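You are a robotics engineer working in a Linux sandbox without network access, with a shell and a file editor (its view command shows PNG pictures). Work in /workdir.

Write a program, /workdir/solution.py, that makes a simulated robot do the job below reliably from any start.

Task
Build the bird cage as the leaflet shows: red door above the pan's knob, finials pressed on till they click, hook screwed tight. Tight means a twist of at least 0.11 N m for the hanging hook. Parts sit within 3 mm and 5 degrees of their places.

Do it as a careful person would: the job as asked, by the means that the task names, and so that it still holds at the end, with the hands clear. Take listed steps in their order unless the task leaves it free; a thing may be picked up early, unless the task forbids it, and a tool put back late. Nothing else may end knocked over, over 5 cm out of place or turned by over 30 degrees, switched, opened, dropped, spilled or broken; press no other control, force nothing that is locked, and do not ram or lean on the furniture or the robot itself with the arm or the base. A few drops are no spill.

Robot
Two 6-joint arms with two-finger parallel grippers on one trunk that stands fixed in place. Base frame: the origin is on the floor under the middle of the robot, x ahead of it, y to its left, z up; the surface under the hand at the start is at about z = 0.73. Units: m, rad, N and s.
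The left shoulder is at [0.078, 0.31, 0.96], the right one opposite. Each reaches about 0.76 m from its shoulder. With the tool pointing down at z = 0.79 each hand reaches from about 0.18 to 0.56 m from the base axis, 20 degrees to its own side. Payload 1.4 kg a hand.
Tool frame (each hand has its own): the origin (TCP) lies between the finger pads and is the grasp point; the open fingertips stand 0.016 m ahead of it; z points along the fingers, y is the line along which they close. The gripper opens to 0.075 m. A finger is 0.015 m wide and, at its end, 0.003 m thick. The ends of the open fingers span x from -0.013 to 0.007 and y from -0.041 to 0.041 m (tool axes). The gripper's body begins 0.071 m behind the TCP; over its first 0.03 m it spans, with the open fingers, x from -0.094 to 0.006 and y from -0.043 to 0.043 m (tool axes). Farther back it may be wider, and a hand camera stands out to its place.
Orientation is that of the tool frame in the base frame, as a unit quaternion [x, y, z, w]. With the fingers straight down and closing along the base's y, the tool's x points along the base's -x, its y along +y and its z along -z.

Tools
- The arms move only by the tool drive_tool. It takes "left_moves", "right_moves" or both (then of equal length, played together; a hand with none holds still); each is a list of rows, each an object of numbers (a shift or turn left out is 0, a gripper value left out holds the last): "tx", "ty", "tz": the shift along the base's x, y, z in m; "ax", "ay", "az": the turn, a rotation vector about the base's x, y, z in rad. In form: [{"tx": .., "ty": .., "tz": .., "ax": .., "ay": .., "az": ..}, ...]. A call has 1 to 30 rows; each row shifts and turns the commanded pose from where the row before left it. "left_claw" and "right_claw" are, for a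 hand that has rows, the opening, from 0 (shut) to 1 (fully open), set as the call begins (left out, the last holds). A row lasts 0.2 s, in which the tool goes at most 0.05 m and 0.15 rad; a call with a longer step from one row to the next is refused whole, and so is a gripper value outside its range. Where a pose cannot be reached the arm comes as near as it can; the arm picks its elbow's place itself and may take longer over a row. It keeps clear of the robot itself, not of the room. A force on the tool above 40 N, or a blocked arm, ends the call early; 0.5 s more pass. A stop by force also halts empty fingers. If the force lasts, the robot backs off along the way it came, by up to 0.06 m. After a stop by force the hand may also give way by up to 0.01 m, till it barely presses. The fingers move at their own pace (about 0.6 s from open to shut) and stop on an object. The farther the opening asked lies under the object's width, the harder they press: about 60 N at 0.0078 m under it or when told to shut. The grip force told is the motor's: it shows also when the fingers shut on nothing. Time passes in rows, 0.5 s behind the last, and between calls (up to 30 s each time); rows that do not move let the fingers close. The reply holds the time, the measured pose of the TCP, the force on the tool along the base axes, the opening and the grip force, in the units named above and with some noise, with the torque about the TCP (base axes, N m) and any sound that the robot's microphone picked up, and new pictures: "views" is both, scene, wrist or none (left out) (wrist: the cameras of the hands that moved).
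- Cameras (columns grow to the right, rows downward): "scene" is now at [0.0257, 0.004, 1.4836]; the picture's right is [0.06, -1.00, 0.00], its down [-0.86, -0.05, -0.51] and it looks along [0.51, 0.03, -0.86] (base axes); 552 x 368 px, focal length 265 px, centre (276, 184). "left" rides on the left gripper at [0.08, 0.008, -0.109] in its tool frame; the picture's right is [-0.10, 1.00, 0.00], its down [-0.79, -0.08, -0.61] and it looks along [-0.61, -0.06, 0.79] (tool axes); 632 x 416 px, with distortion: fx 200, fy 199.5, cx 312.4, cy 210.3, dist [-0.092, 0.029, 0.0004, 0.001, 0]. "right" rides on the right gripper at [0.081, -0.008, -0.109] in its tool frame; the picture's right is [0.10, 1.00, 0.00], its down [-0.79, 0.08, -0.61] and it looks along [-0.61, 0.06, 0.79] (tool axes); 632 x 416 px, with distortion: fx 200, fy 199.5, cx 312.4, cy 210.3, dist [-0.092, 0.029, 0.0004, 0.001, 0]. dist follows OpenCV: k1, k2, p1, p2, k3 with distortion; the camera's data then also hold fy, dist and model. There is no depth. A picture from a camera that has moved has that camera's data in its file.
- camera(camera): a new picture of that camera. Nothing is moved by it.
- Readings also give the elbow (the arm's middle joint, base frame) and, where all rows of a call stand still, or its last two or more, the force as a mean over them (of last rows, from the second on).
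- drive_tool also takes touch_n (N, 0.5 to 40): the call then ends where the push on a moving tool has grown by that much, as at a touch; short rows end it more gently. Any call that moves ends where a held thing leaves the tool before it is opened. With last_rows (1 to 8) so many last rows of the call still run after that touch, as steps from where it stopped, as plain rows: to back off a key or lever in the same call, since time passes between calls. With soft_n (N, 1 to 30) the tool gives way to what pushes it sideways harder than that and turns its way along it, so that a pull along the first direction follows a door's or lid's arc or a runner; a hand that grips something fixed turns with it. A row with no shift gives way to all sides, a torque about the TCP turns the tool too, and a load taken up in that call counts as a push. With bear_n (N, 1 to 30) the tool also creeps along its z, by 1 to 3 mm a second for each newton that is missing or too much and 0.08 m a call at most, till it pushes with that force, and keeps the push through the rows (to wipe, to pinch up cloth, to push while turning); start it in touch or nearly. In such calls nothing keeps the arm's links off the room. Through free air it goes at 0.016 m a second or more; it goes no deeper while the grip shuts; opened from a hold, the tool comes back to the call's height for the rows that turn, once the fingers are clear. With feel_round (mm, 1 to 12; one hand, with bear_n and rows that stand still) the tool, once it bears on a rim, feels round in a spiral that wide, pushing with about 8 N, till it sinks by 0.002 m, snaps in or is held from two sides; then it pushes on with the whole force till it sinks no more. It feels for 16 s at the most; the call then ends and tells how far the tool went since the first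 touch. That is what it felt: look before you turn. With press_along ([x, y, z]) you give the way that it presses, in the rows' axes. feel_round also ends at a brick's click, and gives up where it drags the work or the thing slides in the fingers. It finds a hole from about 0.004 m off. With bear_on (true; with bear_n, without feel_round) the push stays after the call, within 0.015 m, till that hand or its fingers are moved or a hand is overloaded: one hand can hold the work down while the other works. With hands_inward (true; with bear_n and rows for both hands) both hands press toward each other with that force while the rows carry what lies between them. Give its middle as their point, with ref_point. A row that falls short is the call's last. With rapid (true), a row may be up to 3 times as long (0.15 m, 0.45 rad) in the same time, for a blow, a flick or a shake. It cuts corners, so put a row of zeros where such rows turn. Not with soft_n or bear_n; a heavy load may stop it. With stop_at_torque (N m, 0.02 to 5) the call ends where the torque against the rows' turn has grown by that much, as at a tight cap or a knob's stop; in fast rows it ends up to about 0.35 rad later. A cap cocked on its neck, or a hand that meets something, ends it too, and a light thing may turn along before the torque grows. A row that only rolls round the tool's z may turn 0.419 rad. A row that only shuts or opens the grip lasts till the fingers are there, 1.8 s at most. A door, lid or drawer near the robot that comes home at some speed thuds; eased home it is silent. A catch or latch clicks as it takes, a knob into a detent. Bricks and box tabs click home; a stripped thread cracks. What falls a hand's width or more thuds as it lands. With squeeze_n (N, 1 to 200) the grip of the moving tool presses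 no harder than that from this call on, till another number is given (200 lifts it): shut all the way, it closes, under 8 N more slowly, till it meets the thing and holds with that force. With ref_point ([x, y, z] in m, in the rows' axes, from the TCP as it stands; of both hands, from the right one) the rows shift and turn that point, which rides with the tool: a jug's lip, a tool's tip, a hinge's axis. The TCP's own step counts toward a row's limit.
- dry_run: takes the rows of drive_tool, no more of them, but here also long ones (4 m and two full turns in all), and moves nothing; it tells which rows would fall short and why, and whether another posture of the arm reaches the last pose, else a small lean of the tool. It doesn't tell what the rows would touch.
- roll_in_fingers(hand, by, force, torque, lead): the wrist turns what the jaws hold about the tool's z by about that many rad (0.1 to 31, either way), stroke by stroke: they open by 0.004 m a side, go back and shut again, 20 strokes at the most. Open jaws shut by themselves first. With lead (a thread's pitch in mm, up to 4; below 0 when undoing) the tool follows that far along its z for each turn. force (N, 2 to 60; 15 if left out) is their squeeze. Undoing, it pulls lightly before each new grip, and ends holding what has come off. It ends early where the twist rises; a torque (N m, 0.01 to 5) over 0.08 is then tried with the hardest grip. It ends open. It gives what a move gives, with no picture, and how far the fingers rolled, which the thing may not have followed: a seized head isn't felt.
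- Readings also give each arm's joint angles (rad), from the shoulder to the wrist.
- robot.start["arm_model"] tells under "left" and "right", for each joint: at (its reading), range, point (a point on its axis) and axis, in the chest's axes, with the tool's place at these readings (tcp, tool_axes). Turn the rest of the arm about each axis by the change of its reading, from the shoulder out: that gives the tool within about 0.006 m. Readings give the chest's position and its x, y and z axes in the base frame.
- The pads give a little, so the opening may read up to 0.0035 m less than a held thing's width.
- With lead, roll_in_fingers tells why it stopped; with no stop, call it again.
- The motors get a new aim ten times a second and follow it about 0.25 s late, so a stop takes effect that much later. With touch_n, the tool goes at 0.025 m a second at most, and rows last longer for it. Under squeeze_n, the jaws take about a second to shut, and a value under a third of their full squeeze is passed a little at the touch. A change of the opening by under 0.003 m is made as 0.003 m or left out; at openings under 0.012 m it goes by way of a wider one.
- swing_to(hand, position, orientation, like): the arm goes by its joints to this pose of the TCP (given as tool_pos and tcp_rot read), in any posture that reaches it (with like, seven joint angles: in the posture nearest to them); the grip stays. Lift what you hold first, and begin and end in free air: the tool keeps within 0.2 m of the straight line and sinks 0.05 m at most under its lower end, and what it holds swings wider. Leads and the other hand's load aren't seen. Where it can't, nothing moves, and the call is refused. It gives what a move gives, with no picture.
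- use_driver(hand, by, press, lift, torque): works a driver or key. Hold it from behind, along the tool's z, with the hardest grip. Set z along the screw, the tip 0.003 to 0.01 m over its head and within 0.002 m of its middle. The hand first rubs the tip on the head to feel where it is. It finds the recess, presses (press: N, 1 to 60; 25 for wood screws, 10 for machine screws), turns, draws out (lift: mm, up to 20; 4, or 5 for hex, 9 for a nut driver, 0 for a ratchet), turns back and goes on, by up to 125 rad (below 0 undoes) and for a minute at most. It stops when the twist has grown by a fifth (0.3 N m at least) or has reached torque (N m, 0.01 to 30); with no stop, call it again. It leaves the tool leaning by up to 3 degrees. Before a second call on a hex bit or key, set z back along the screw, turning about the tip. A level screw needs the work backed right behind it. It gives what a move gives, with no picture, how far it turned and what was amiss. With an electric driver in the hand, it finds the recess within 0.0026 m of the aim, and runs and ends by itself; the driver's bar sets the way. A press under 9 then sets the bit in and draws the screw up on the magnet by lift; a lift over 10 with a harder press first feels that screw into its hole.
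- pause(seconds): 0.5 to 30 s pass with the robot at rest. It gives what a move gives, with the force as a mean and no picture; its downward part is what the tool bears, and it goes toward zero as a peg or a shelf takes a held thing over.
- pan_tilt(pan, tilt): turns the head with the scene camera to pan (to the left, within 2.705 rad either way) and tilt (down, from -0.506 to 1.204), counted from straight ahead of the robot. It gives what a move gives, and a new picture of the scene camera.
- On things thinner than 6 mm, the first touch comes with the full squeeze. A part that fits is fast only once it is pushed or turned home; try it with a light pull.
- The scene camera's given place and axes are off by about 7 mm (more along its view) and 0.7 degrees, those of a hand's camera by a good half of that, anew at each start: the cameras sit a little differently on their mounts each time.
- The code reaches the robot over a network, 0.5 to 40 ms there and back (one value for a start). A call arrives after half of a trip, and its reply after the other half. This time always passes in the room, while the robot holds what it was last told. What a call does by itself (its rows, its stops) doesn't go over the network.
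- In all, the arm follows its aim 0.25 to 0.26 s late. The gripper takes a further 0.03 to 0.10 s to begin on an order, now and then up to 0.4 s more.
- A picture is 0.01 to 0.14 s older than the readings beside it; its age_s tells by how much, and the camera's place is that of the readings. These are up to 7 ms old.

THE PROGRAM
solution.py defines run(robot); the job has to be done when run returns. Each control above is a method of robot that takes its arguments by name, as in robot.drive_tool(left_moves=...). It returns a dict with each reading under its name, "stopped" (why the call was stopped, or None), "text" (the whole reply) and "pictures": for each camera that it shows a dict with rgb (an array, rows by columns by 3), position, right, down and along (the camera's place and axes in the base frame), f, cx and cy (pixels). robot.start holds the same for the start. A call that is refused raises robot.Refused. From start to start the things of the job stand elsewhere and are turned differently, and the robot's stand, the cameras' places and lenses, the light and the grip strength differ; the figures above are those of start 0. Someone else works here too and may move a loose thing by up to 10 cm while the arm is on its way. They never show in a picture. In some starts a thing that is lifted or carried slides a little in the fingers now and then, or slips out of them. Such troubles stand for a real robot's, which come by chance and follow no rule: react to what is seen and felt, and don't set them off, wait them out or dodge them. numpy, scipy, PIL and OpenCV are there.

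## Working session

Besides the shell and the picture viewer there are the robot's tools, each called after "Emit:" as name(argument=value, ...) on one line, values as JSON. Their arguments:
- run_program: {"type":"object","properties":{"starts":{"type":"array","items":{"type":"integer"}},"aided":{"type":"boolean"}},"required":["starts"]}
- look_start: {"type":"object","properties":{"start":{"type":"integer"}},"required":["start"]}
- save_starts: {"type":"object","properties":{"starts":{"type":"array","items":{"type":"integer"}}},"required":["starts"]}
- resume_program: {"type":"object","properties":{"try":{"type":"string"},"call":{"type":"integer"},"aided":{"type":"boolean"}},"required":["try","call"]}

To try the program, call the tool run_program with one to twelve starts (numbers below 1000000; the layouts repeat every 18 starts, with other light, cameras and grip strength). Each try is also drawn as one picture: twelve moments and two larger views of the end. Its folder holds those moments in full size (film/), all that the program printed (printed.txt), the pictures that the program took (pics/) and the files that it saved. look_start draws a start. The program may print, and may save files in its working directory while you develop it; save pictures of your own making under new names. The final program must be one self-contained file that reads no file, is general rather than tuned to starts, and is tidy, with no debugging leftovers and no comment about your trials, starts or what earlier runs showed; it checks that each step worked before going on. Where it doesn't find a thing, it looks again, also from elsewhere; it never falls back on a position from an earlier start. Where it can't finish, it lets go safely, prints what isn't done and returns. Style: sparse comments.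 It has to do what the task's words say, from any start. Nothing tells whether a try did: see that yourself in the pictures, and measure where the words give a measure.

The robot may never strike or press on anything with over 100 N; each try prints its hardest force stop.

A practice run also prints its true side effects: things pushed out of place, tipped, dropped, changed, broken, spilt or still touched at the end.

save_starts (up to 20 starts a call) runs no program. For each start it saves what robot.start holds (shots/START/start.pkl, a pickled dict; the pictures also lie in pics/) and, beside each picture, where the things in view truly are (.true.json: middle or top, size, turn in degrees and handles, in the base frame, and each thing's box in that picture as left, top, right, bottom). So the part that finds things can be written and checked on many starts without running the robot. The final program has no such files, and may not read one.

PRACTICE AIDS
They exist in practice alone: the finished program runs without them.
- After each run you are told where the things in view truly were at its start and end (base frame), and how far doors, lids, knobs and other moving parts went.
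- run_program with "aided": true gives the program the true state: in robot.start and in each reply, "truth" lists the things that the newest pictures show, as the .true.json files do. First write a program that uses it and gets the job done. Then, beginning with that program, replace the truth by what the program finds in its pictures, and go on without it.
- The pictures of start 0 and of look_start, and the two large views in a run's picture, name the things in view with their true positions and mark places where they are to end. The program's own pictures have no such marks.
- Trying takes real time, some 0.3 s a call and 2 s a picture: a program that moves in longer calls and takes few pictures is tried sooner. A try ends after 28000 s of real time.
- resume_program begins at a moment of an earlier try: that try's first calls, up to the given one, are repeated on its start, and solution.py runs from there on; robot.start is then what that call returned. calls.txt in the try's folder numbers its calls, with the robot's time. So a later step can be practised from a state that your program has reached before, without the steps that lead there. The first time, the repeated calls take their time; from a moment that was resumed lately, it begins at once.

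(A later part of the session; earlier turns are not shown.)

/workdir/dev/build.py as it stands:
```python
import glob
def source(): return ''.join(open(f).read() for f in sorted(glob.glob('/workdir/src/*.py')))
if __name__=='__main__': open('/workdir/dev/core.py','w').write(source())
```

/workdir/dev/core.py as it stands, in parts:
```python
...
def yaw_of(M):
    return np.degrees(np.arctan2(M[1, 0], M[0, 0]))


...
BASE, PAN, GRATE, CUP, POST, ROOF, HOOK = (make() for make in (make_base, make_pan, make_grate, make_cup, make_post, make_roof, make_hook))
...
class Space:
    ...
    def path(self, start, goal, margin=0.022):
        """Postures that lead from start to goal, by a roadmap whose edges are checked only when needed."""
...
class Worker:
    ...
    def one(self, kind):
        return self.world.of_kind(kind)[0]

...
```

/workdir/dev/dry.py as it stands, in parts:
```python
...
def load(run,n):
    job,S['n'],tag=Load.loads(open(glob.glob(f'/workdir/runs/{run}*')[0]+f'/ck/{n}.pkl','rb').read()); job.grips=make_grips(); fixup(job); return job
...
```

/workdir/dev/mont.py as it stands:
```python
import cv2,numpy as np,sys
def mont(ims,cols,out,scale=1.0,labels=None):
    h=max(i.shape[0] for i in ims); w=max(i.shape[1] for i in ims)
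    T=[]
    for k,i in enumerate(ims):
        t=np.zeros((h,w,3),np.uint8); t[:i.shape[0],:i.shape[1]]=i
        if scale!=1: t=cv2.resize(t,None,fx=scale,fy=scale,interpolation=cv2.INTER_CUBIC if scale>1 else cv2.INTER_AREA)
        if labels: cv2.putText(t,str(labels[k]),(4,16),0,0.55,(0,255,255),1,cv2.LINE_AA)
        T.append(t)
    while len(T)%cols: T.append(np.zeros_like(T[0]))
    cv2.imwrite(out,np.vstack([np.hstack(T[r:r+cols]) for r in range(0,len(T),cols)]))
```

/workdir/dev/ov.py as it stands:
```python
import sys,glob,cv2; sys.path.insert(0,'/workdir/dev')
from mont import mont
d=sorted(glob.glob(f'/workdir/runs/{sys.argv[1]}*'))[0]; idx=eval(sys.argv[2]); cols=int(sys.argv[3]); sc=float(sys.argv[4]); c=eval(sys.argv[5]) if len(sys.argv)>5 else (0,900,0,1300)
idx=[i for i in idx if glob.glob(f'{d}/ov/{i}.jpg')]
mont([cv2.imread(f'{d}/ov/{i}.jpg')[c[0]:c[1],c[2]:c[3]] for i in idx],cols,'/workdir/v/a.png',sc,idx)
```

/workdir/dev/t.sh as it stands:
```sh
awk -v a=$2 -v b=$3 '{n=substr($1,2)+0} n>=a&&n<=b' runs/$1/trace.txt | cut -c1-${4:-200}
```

View /workdir/v/a.png

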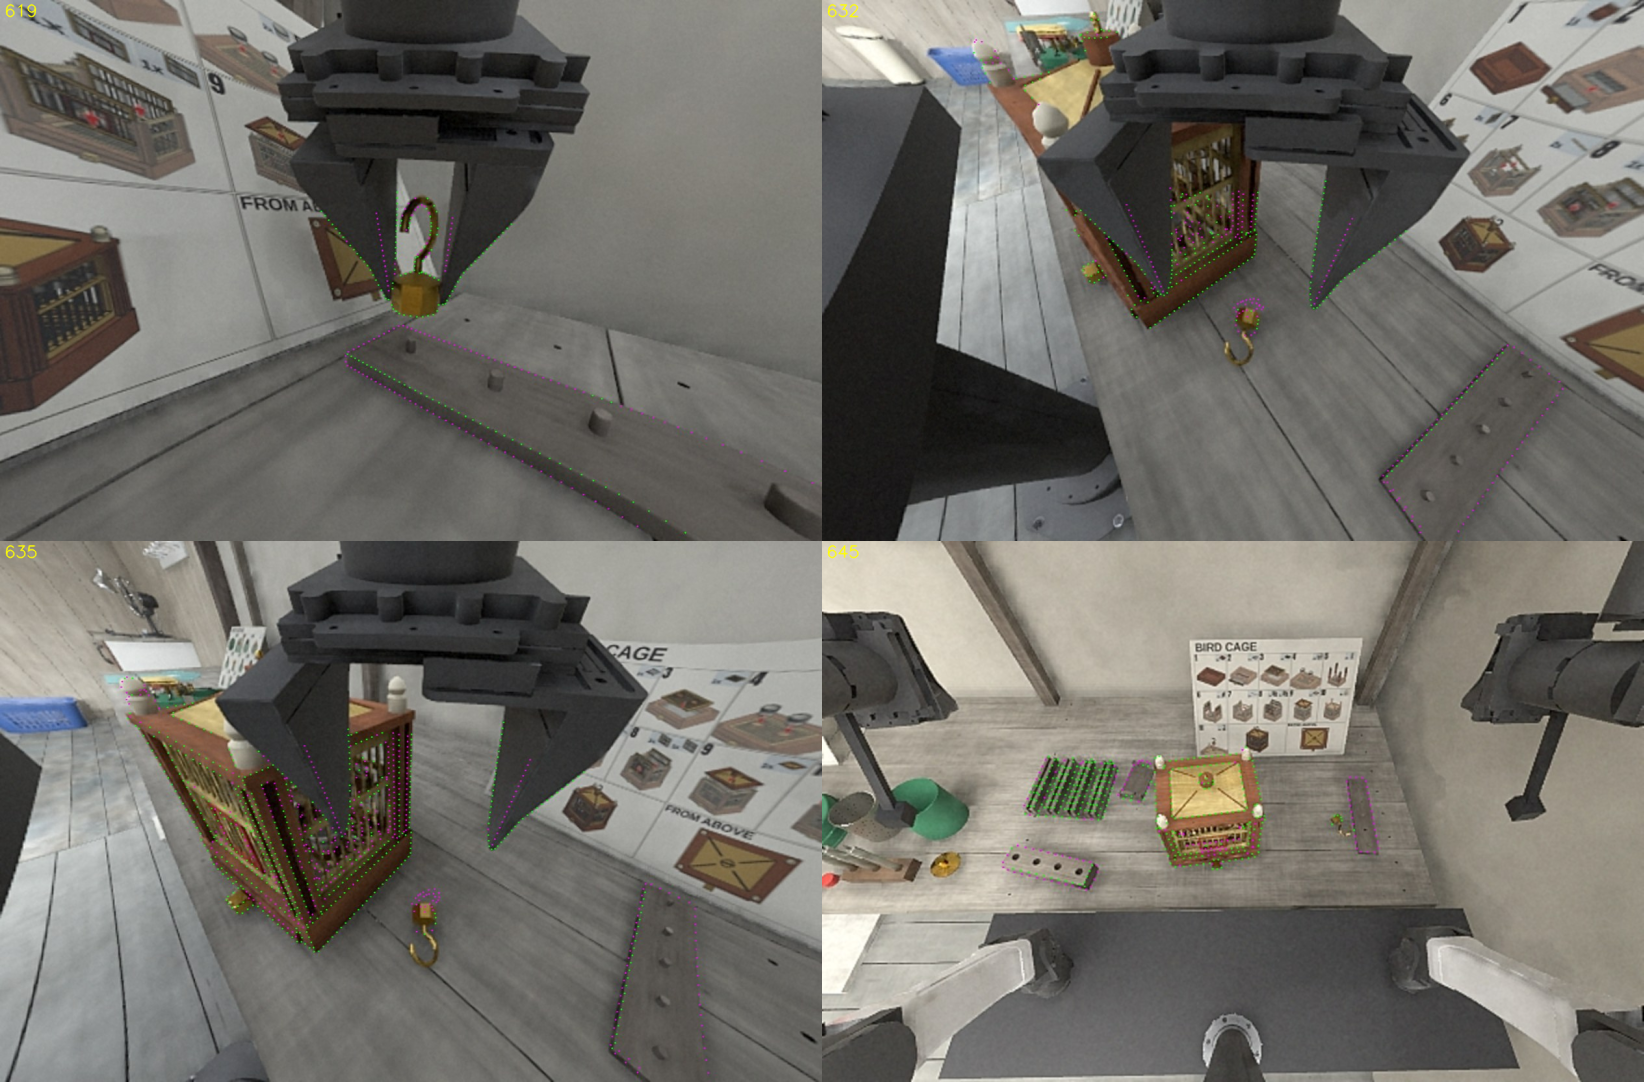

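```bash
cd /workdir && cat dev/sub.py && cat dev/why.py | head -40 && cat dev/x8.py | head -20 && cat dev/dry.py
```

```text
def sub(p,*pairs):
    p='/workdir/src/'+p if '/' not in p else p; s=open(p).read()
    for a,b in zip(pairs[::2],pairs[1::2]):
        assert a in s,a
        s=s.replace(a,b)
    open(p,'w').write(s)

def cut(p,a,b,new):
    p='/workdir/src/'+p if '/' not in p else p; s=open(p).read(); i=s.index(a); j=s.index(b,i) if b else len(s)
    open(p,'w').write(s[:i]+new+s[j:])
import sys; sys.path.insert(0,'/workdir/dev')
from dry import *
import io,contextlib
def blame(space,q):
    out=[]; ob=space.obstacles; ot=space.other
    for o in ob:
        space.obstacles=[o]; space.other=None; g=space.clearance(q)[0]
        if g<0.008: out.append((o[0].name,round(float(g)*1000,1)))
    space.obstacles=[]; space.other=ot; out.append(('arm/table',round(space.clearance(q)[0]*1000,1))); space.obstacles=ob; return out
_path=Space.path
def path(self,a,b,**k):
    r=_path(self,a,b,**k)
    if r is None: print('NO PATH',self.arm.side,'from',self.arm.chain.tool(a)[:3,3]*1000,np.round(a,2).tolist(),blame(self,a),'to',self.arm.chain.tool(b)[:3,3]*1000,np.round(b,2).tolist(),blame(self,b),file=sys.stderr)
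    return r
Space.path=path
if __name__=='__main__':
  for s in eval(sys.argv[1]):
    job=load('fake',s); out=[]; core.log=lambda *a:out.append(a)
    try:
        with contextlib.redirect_stdout(io.StringIO()): go(job)
    except Trouble as e:
        print(s,job.k,e,[a for a in out if a[0]=='fit'][-1],[f.name for f in traceback.extract_tb(e.__traceback__)][2:])
        open(f'/workdir/runs/fake/ck/{100+s}.pkl','wb').write(Dump.dumps((job,0,'fail')))
import sys; sys.path.insert(0,'/workdir/dev')
from dry import *
def loadpic(run,n):
    w,cam,data,watch=Load.loads(pickle.load(open(f'/workdir/runs/{run}/ov/{n}.pkl','rb'))); return w,Picture(cam,data),watch
def tint(w,pic,thing):
    mesh=thing.kind.mesh; view=inv(w.camera_pose(pic))
    marks=mesh.quads[np.isin(mesh.stuff,(RED,WOOD))]
    if not len(marks): return 0,0
    P=apply(view@thing.pose,marks.reshape(-1,3)); xy=P[:,:2]/np.maximum(P[:,2:],.01); low,high=np.clip((xy.min(0),xy.max(0)),-1.6,1.6)
    xy=np.stack(np.meshgrid(*(np.arange(a,b,1.5/pic.f[0]) for a,b in zip(low,high))),-1).reshape(-1,2)
    _,body,stuff,_=cast(xy,w.bodies(pic)); uv=pic.bend(xy); k=(body==w.things.index(thing))&np.isin(stuff,(RED,WOOD))&pic.inside(uv)
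    if not k.any(): return 0,0
    l=likeness(tones(pic.sample(uv[k])),stuff[k]); return k.sum(),l.mean()
if __name__=='__main__':
  for run in sys.argv[1].split():
    print(run)
    for f in sorted(int(os.path.basename(f)[:-4]) for f in glob.glob(f'/workdir/runs/{run}/ov/*.pkl')):
        w,pic,watch=loadpic(run,f)
        if not(f<23 or any(t.kind is RACK for t in watch)): continue
        L=[t for t in w.of_kind(LONG,DOOR) if not t.seated]
"""Offline: run steps from a checkpoint against a kinematic stand-in (no pictures)."""
import sys,os; sys.path.insert(0,'/workdir/dev')
import build; open('/workdir/dev/core.py','w').write(build.source())
os.makedirs('/tmp/dry',exist_ok=True); os.chdir('/tmp/dry')
import harness; from harness import *
def load(run,n):
    job,S['n'],tag=Load.loads(open(glob.glob(f'/workdir/runs/{run}*')[0]+f'/ck/{n}.pkl','rb').read()); job.grips=make_grips(); fixup(job); return job
import glob
core.log=lambda *a:print(*a) if not str(a[0]).startswith('  ') else None
core.checkpoint=lambda *a:None
def follow(self,Q,pauses=(),trust=1,push=None,width=None,**k):
    self.goal=np.array(Q[-1]); self.arm.q=self.goal.copy(); S['rows']=S.get('rows',0)+len(Q)
    if width is not None: self.arm.width=width
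    self.rig.heard='heard: snap'
    return not('stop_at_torque' in k and JOB[0].one(HOOK).local[2,3]<.0475)
def drive(self,rows,width=None,**k):
    self.torque=np.array([0,0,.3]); self.rig.heard='heard: snap'
    if width is not None:
        self.arm.width=width
        if width==0:
            t=min(self.world.things,key=lambda t:(t.kind not in JOB[0].grips,t.kind.distance(apply(inv(t.pose),self.pose[None,:3,3]))[0]))
            self.arm.width=JOB[0].grips[t.kind].width
    return True
JOB=[None]
def look(self,*w):
    for t in self.world.things: t.fit,t.points=1,50
def tell_apart(self,pic):
    for t in self.undecided(): t.votes[t.kind,t.turned]+=20
    core.log('told')
Job.tell_apart=tell_apart; Job.notice_changes=lambda s:None
Hand.follow=follow; Hand.drive=drive; Hand.look=look
def go(job,stop=99):
    JOB[0]=job
    for k,(name,step) in enumerate(job.steps()):
        if k<job.k or k>=stop: continue
        t=time.time(); S['rows']=0; step(); job.k=k+1; print('-- step',k,'%.1fs'%(time.time()-t),'rows',S['rows'])
if __name__=='__main__': go(load(sys.argv[1],int(sys.argv[2])))
```

```bash
cd /workdir && grep -n "pan off\|nose\|TROUBLE" runs/024_start55/trace.txt | head -40 | cut -c1-170; bash dev/t.sh 024_start58 452 470 190
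```

```text
37:[26] nose [-74.  -96.9   2.7  74.  -97.2   2.4]
40:[28] nose [-75.3 -94.1   0.4  72.7 -93.9   0.1]
43:[30] nose [-73.7 -89.8   1.3  74.3 -90.6   1.9]
46:[32] nose [-72.4 -86.5   2.5  75.6 -86.7   3. ]
49:[34] pan off [-2.7 -8.4  0.5 -1.1  0.1 -1.5] lag 4.9 0.9752531819242866
55:[38] nose [-74.7 -98.1   3.1  73.3 -97.7   3.2]
58:[40] nose [-73.4 -93.5   4.3  74.6 -93.5   4.7]
61:[42] nose [-74.7 -91.    2.3  73.3 -90.7   2.5]
64:[44] nose [-73.3 -86.6   2.8  74.7 -87.3   2.8]
67:[46] pan off [ -2.7 -13.7   1.3  -1.6   0.2  -2.4] lag 6.8 0.909847036578648
73:[50] nose [-73.9 -98.1   2.2  74.1 -98.4   2.5]
76:[52] nose [-74.2 -92.7   0.9  73.8 -92.9   1.2]
79:[54] nose [-72.9 -90.3   0.4  75.1 -90.5   0.1]
82:[56] nose [-74.6 -87.1   1.3  73.4 -87.2   0.6]
85:[58] pan off [ -2.8 -13.1   0.2  -0.2   0.1  -2.7] lag 6.5 0.914051410789953
91:[62] nose [-74.2 -97.5   1.8  73.8 -98.1   2.3]
94:[64] nose [-72.7 -92.7   1.4  75.3 -93.3   1.6]
97:[66] nose [-73.4 -90.    1.6  74.6 -90.7   0.9]
100:[68] nose [-74.1 -87.1   1.4  73.9 -86.8   0.8]
103:[70] pan off [ -2.9 -13.9   0.6  -1.    0.2  -2.4] lag 7.0 0.9423320687661908
105:[71] TROUBLE the pan does not go into its slot
114:[77] nose [-71.9 -97.3   2.6  76.1 -97.1   3.4]
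117:[79] nose [-73.3 -95.1   1.8  74.7 -95.3   2.3]
120:[81] nose [-73.1 -88.8   1.7  74.9 -89.    1.4]
123:[83] nose [-73.8 -87.5   1.7  74.2 -87.9   1.1]
126:[85] pan off [-2.2 -8.9  1.4 -0.9  0.1 -2.3] lag 4.2 0.9737953600432941
132:[89] nose [-76.3 -97.3   3.9  71.7 -96.6   4.2]
135:[91] nose [-73.2 -93.3   3.1  74.8 -94.2   3.1]
138:[93] nose [-72.6 -89.    3.2  75.4 -90.    3.3]
141:[95] nose [-74.2 -87.6   2.9  73.8 -87.4   3.1]
144:[97] pan off [ -2.4 -14.2   0.8  -1.2   0.3  -2.1] lag 7.3 0.9287878730835761
150:[101] nose [-73.7 -98.2   0.7  74.3 -97.8   0.8]
153:[103] nose [-72.3 -92.8   0.7  75.7 -93.8   1.2]
156:[105] nose [-74.1 -89.7   1.7  73.9 -89.7   1.3]
159:[107] nose [-74.8 -87.6   0.9  73.2 -87.3   1. ]
162:[109] pan off [ -3.5 -13.6   0.8  -1.    0.3  -2.7] lag 7.0 0.9328544706938784
168:[113] nose [-75.4 -98.6   1.3  72.6 -99.    0.9]
171:[115] nose [-72.  -92.8   3.4  76.  -93.9   3.3]
174:[117] nose [-73.9 -91.4   1.   74.1 -91.4   1.1]
177:[119] nose [-73.1 -87.    1.9  74.9 -86.9   2.5]
[452] drive_tool l 5  t 726.9 F [1.1, -0.5, -0.5] w 5.1
[453] see left inn 0.2 0.08 base:0.79/2 [ 0.  0. -0.  0. -0.  0.] door panel:0.87/81 [-0.1  0.1  0.  -0.  -0.   0.1]
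[454] see right inn 0.3 0.05 base:0.94/39 [-0.  0.  0. -0.  0.  0.] door panel:0.79/222 [-0.  -0.   0.1 -0.  -0.   0. ]
[454]    hover [-1. -1.] [-1.4  1.1  3.5] [ 9.6 -1.  -0.1] [ 1.1 -0.5 -0.5]
[455] drive_tool l 4  t 729.7 F [-0.5, 0.7, 0.4] w 5.1
[455]    dip [ 0.1 -0.9 -3.7] [ 9.9 -0.8 -0.1] [-0.5  0.7  0.4]
[456] drive_tool l 2  t 730.6 F [-0.8, 0.3, -0.6] w 5.1
[456]    slid [ 3.   5.1 -5.1] [ 9.3 -0.3  0.1] [-0.8  0.3 -0.6]
[457] drive_tool l 10  t 733.2 F [-0.2, 0.8, -0.4] w 5.1
[457]    up [  3.1   4.6 -11. ] [-0.5  0.8  0.1] [-0.2  0.8 -0.4]
[458] drive_tool l 2  t 734.2 F [-0.7, 0.3, -0.6] w 5.1
[459] see left inn 0.5 0.14 base:0.90/3 [ 0. -0. -0.  0.  0. -0.] door panel:0.91/94 [ 0.  0. -0.  0. -0.  0.]
[460] see right inn 0.2 0.04 base:0.93/39 [ 0.  0.  0. -0.  0.  0.] door panel:0.86/203 [-0.1  0.   0.   0.   0.  -0. ]
[460]    seen [ 1.7  3.2 -8.8] [-0.3  0.6 -0.3] [-0.7  0.3 -0.6]
[461] drive_tool l 28 {'touch_n': 5} t 740.3 F [-0.1, 0.0, -1.7] w 5.1 stopped in row 23 (left hand): the force on the tool changed by as much as was asked; the commanded pose now lies on th
[462] see left inn 0.8 0.12 base:0.03/7 [-0. -0. -0.  0.  0.  0.] door panel:0.78/59 [ 0.  0. -0.  0. -0.  0.]
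[463] see right inn 0.1 0.00 base:0.91/40 [-0.4 -0.1  0.3 -0.1  0.8  1.1] door panel:0.64/122 [-0.   0.   0.1 -0.  -0.   0. ]
[463] down [-4.1 -2.  30.2 -0.  -0.5 -1.2]
[464] drive_tool l 8 {'touch_n': 5} t 743.5 F [-0.6, -0.1, -2.5] w 5.1 stopped in row 4 (left hand): the force on the tool changed by as much as was asked; the commanded pose now lies on the
[465] see left inn 0.1 0.05 base:0.14/10 [ 0.7 -0.6  0.1  0.  -0.2 -0.3] door panel:0.76/54 [-0. -0. -0.  0. -0. -0.]
[466] see right inn 0.1 0.01 base:0.92/40 [ 0.   0.1 -0.  -0.   0.   0. ] door panel:0.65/121 [ 0.  -0.   0.1 -0.  -0.   0. ]
[466] down [-4.  -1.8 30.3 -0.  -0.4 -1. ]
[467] drive_tool l 25  t 751.0 F [-0.6, -0.1, -0.9] w 5.1
[468] drive_tool l 4  t 752.4 F [-1.0, 0.2, -1.1] w 5.1
[469] see left inn 0.5 0.06 base:0.38/6 [-0.1  0.  -0.1 -0.   0.  -0. ] door panel:0.82/94 [ 0.1 -0.  -0.   0.  -0.  -0. ]
[470] see right inn 0.2 0.01 base:0.94/40 [ 0.1  0.   0.  -0.  -0.   0. ] door panel:0.79/223 [ 0.3 -0.  -0.   0.  -0.1 -0. ]
[470]    hover [-1.  1.] [ 0.1 -3.   5.2] [-10.   -0.9   0.6] [-1.   0.2 -1.1]
```

```bash
cd /workdir && bash dev/t.sh 024_start55 20 35 200; bash dev/t.sh 024_start55 119 200 200 | grep "pan off\|TROUBLE\|nose" | awk 'NR%1==0' | grep -v nose | head -12;  python3 dev/ov.py 024_start55 "[32,34,44,46]" 2 0.62
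```

```text
[20] drive_tool l 1 {'squeeze_n': 200, 'left_claw': 0.0} t 45.6 F [-2.1, 0.4, 0.8] w 4.7
[21] drive_tool l 7  t 47.6 F [-0.8, 0.5, -1.0] w 4.7
[22] see left inn 0.7 0.10 pan:0.88/219 [-0.5  0.2 -0.7 -0.1  0.  -0.1]
[23] drive_tool l 22  t 53.1 F [0.4, 0.3, -1.6] w 4.7
[24] see left inn 0.4 0.56 pan:0.87/214 [ 0.   0.1 -0.3 -0.1  0.2  0. ] base:0.97/102 [ 0.1 -0.  -0.   0.   0.  -0. ]
[24] expect base 102 0.97
[25] drive_tool l 3  t 54.5 F [-0.2, 0.7, -0.1] w 4.7
[26] see left inn 0.6 0.13 pan:0.83/216 [-0.1  0.  -0.  -0.  -0.   0. ] base:0.92/107 [ 0.1  0.1 -0.   0.   0.  -0. ]
[26] nose [-74.  -96.9   2.7  74.  -97.2   2.4]
[27] drive_tool l 2  t 55.7 F [-0.1, -0.1, -0.9] w 4.7
[28] see left inn 0.3 0.08 pan:0.83/213 [ 0.   0.  -0.1 -0.   0.   0. ] base:0.92/119 [-0.   0.1 -0.   0.   0.  -0. ]
[28] nose [-75.3 -94.1   0.4  72.7 -93.9   0.1]
[29] drive_tool l 2  t 57.0 F [-0.2, 0.6, -1.3] w 4.7
[30] see left inn 0.2 0.05 pan:0.82/214 [ 0.   0.  -0.1 -0.  -0.   0. ] base:0.93/117 [-0. -0. -0.  0.  0.  0.]
[30] nose [-73.7 -89.8   1.3  74.3 -90.6   1.9]
[31] drive_tool l 2  t 58.2 F [-1.2, 0.4, -1.1] w 4.7
[32] see left inn 0.1 0.01 pan:0.83/218 [ 0.  -0.  -0.1 -0.  -0.   0. ] base:0.95/120 [ 0.  0. -0.  0.  0. -0.]
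[32] nose [-72.4 -86.5   2.5  75.6 -86.7   3. ]
[33] drive_tool l 5 {'touch_n': 6} t 60.0 F [0.3, -0.3, -1.1] w 4.7
[34] see left inn 0.1 0.03 pan:0.80/208 [ 0.  0. -0.  0. -0. -0.] base:0.98/117 [-0.7  3.1  0.1  0.1 -0.1  1.2]
[34] pan off [-2.7 -8.4  0.5 -1.1  0.1 -1.5] lag 4.9 0.9752531819242866
[35] drive_tool l 6  t 62.7 F [-0.1, -0.9, -1.7] w 4.7
[121] pan off [ -3.1 -14.    1.   -1.1   0.1  -2.6] lag 7.4 0.9473657896385635
[122] TROUBLE the pan does not go into its slot
[136] pan off [ -0.2 -18.3  -1.5  -2.    0.4   0.1] lag 8.6 0.964267941265539
[148] pan off [ -3.2 -14.3   1.4  -1.1   0.1  -2.4] lag 8.0 0.9542453948626611
[160] pan off [ -2.2 -13.8   0.5  -1.1   0.1  -2.5] lag 7.4 0.9439164985699249
[172] pan off [ -2.3 -13.7   1.4  -1.4   0.4  -2.8] lag 8.1 0.9353937907515819
[173] TROUBLE the pan does not go into its slot
[187] pan off [ -0.6 -14.7   1.6  -1.5   0.1  -2. ] lag 9.2 0.9404776932672123
[199] pan off [-0.7  0.9  3.3  0.1  0.2  0.2] lag -0.5 0.7872001300707915
```

View /workdir/v/a.png

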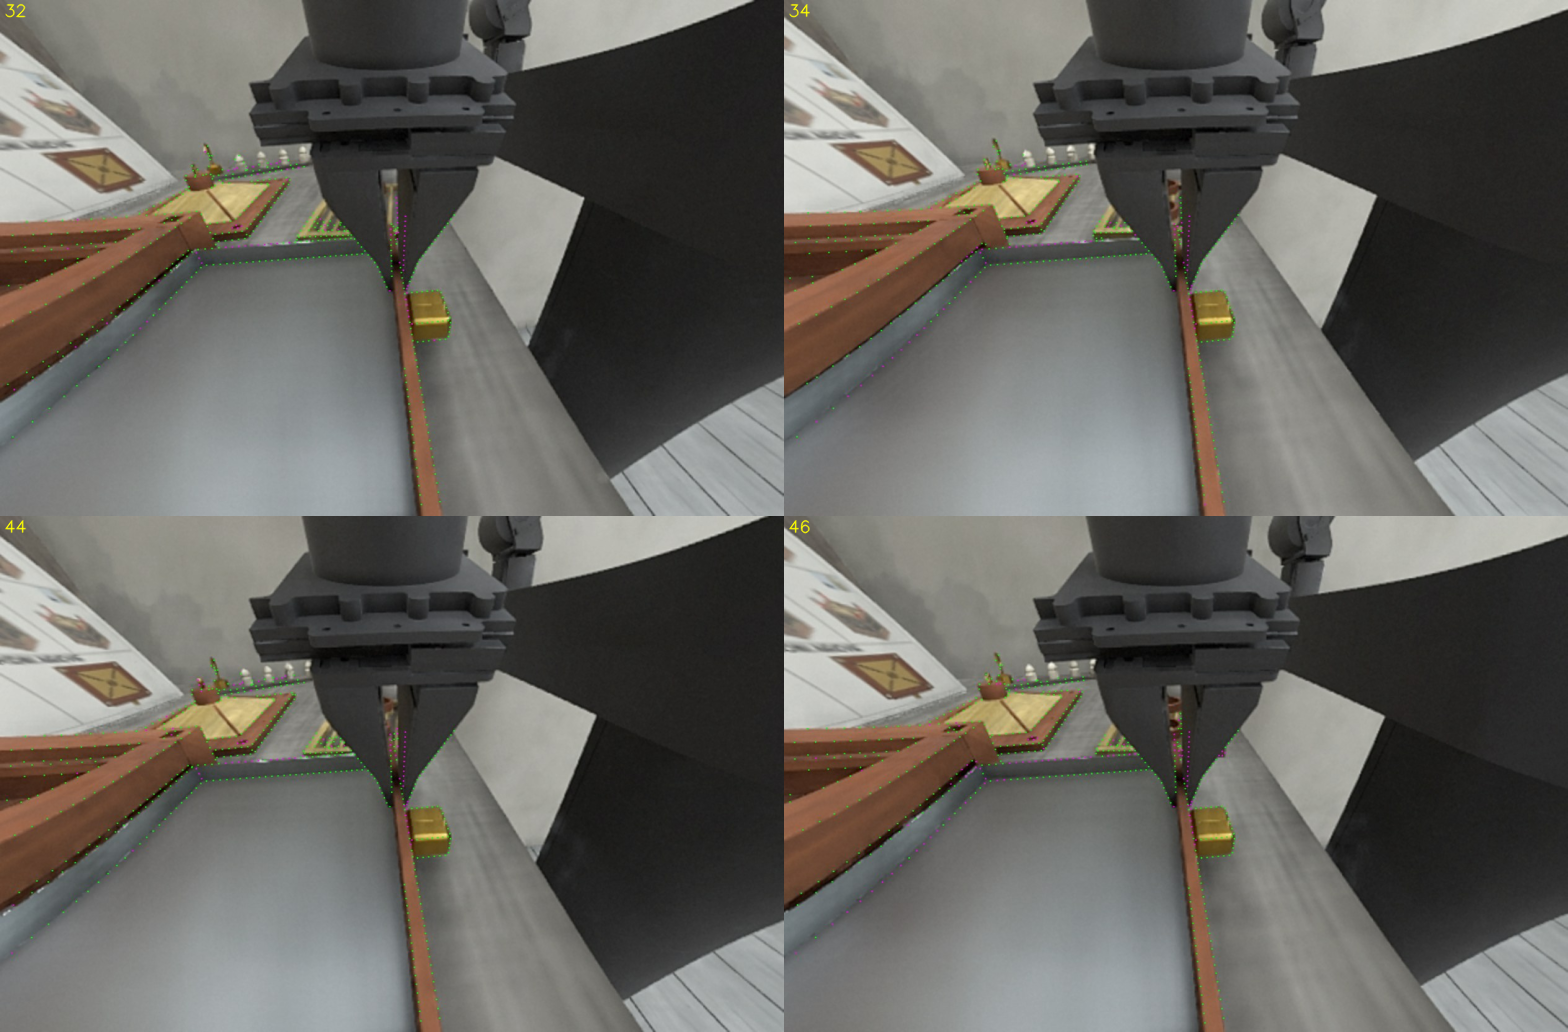

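```bash
cd /workdir && bash dev/t.sh 024_start58 470 500 210 | grep -v "see left"; python3 - <<'E'
import sys; sys.path.insert(0,'/workdir/dev')
from dry import *
for n in sorted(int(os.path.basename(f)[:-4]) for f in glob.glob('/workdir/runs/024_start58/ck/*.pkl')):
    j=load('024_start58',n); b=j.one(BASE).pose; print(n,j.k,np.round(b[:2,3]*1000),round(yaw_of(b)),end=' | ')
E
```

```text
[470] see right inn 0.2 0.01 base:0.94/40 [ 0.1  0.   0.  -0.  -0.   0. ] door panel:0.79/223 [ 0.3 -0.  -0.   0.  -0.1 -0. ]
[470]    hover [-1.  1.] [ 0.1 -3.   5.2] [-10.   -0.9   0.6] [-1.   0.2 -1.1]
[471] drive_tool l 4  t 754.5 F [-0.2, -0.2, 0.1] w 5.1
[471]    dip [ 1.3 -2.2  0.3] [-10.2  -0.7   0.4] [-0.2 -0.2  0.1]
[472] drive_tool l 2  t 755.5 F [0.8, -1.1, 0.9] w 5.1
[472]    slid [ 3.4  5.4 -0.7] [-9.1 -0.5  0. ] [ 0.8 -1.1  0.9]
[473] drive_tool l 10  t 758.0 F [1.0, 0.9, 3.1] w 5.1
[473]    up [-1.   3.7 -0.5] [ 0.7 -0.4 -0. ] [1.  0.9 3.1]
[474] drive_tool l 2  t 759.0 F [-0.7, 0.7, 0.8] w 5.1
[476] see right inn 0.1 0.01 base:0.94/41 [-0.1 -0.   0.  -0.  -0.  -0.1] door panel:0.81/211 [ 0.2 -0.   0.   0.  -0.1 -0. ]
[476]    seen [-3.9  2.9 -1.5] [ 0.5 -0.9  0.4] [-0.7  0.7  0.8]
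[477] drive_tool l 4  t 762.3 F [-0.4, 0.7, -0.9] w 5.1
[478] drive_tool l 4  t 763.6 F [-0.4, 1.4, -1.3] w 5.1
[480] see right inn 0.1 0.01 base:0.91/41 [ 0. -0.  0. -0. -0. -0.] door panel:0.78/207 [ 0.1  0.  -0.  -0.  -0.   0. ]
[480]    hover [ 1. -1.] [-1.1  0.8  4.1] [ 9.5  1.4 -0.1] [-0.4  1.4 -1.3]
[481] drive_tool l 4  t 766.9 F [-0.3, -0.4, 0.9] w 5.1
[481]    dip [-0.7 -2.   0.1] [10.3  0.9  0.2] [-0.3 -0.4  0.9]
[482] drive_tool l 2  t 767.9 F [-0.8, 0.3, -1.6] w 5.1
[482]    slid [-0.5  5.9 -4.5] [ 9.1  1.4 -0.2] [-0.8  0.3 -1.6]
[483] drive_tool l 10  t 770.5 F [-1.5, -0.1, 2.3] w 5.1
[483]    up [ 0.2  2.8 -0.7] [-0.3 -0.2  0.2] [-1.5 -0.1  2.3]
[484] drive_tool l 2  t 771.4 F [-0.3, -0.4, 2.1] w 5.1
[486] see right inn 0.1 0.01 base:0.94/41 [-0.  -0.   0.  -0.  -0.  -0.1] door panel:0.79/212 [-0. -0. -0. -0.  0. -0.]
[486]    seen [ 1.2  2.5 -0.4] [-0.5 -0.2  0.3] [-0.3 -0.4  2.1]
[487] drive_tool l 4  t 774.2 F [0.9, -1.1, 0.0] w 5.1
[488] drive_tool l 4  t 775.5 F [-0.4, 0.9, -0.7] w 5.1
[490] see right inn 0.1 0.01 base:0.92/41 [ 0.  0.  0.  0. -0. -0.] door panel:0.85/218 [-0.  0. -0. -0.  0.  0.]
[490]    hover [1. 1.] [-2.3  0.6  4.3] [-9.6  1.5  0.5] [-0.4  0.9 -0.7]
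[491] drive_tool l 4  t 777.6 F [0.5, 0.0, -0.4] w 5.1
[491]    dip [-3.1 -1.3 -4.7] [-9.9  1.8  0.1] [ 0.5  0.  -0.4]
[492] drive_tool l 2  t 778.6 F [-0.4, 0.0, 0.8] w 5.1
[492]    slid [-1.2  1.6 -4.4] [-9.4  1.5 -0.3] [-0.4  0.   0.8]
[493] drive_tool l 10  t 781.1 F [-1.5, 0.0, -1.3] w 5.1
[493]    up [ -3.1  -0.6 -13. ] [-0.3  1.1 -0. ] [-1.5  0.  -1.3]
[494] drive_tool l 2  t 782.1 F [0.1, 0.2, 0.0] w 5.1
[496] see right inn 0.1 0.01 base:0.93/41 [ 0. -0.  0.  0. -0. -0.] door panel:0.82/208 [-0.  0. -0.  0.  0.  0.]
[496]    seen [ -2.5   0.2 -12.6] [-0.3  1.   0.2] [0.1 0.2 0. ]
[497] drive_tool l 28 {'touch_n': 5} t 789.1 F [-0.7, 0.8, 2.1] w 5.1
[499] see right inn 0.1 0.01 base:0.83/25 [ 0.7  1.  -0.3  0.   0.1  0.2] door panel:0.54/119 [-0.2 -0.   0.1 -0.  -0.   0. ]
[499] down [ 1.7 -1.2  1.5  0.   0.9  0.1]
[500] drive_tool l 2  t 791.6 F [-0.4, 0.2, -0.7] w 5.1
13 1 [540.  27.] -91 | 44 2 [539.  29.] -90 | 51 3 [539.  29.] -90 | 72 4 [391.  31.] -75 | 79 5 [391.  32.] -75 | 91 5 [391.  31.] -75 | 104 6 [390.  30.] -75 | 116 6 [389.  30.] -75 | 153 7 [389.  30.] -75 | 165 7 [388.  30.] -75 | 178 8 [389.  29.] -75 | 189 8 [388.  29.] -75 | 202 9 [388.  29.] -75 | 214 9 [388.  29.] -75 | 227 10 [388.  29.] -75 | 239 10 [388.  29.] -75 | 252 11 [388.  29.] -75 | 263 11 [388.  29.] -75 | 284 12 [388.  29.] -75 | 309 12 [388.  28.] -75 | 326 13 [388.  28.] -76 | 340 13 [388.  28.] -75 | 357 14 [388.  28.] -75 | 381 15 [388.  28.] -75 | 404 16 [388.  28.] -75 | 420 16 [388.  28.] -75 | 437 17 [388.  28.] -75 | 451 17 [388.  29.] -75 | 504 18 [389.  28.] -76 | 516 18 [388.  28.] -76 | 527 19 [388.  28.] -76 | 538 19 [388.  28.] -76 | 553 20 [388.  28.] -76 | 564 20 [388.  28.] -76 | 579 21 [388.  28.] -76 | 590 21 [387.  28.] -76 | 605 22 [387.  29.] -76 | 616 22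 [387.  29.] -76 | 630 23 [387.  29.] -76 | 641 23 [387.  29.] -76 | 810 24 [387.  28.] -76 | 
```

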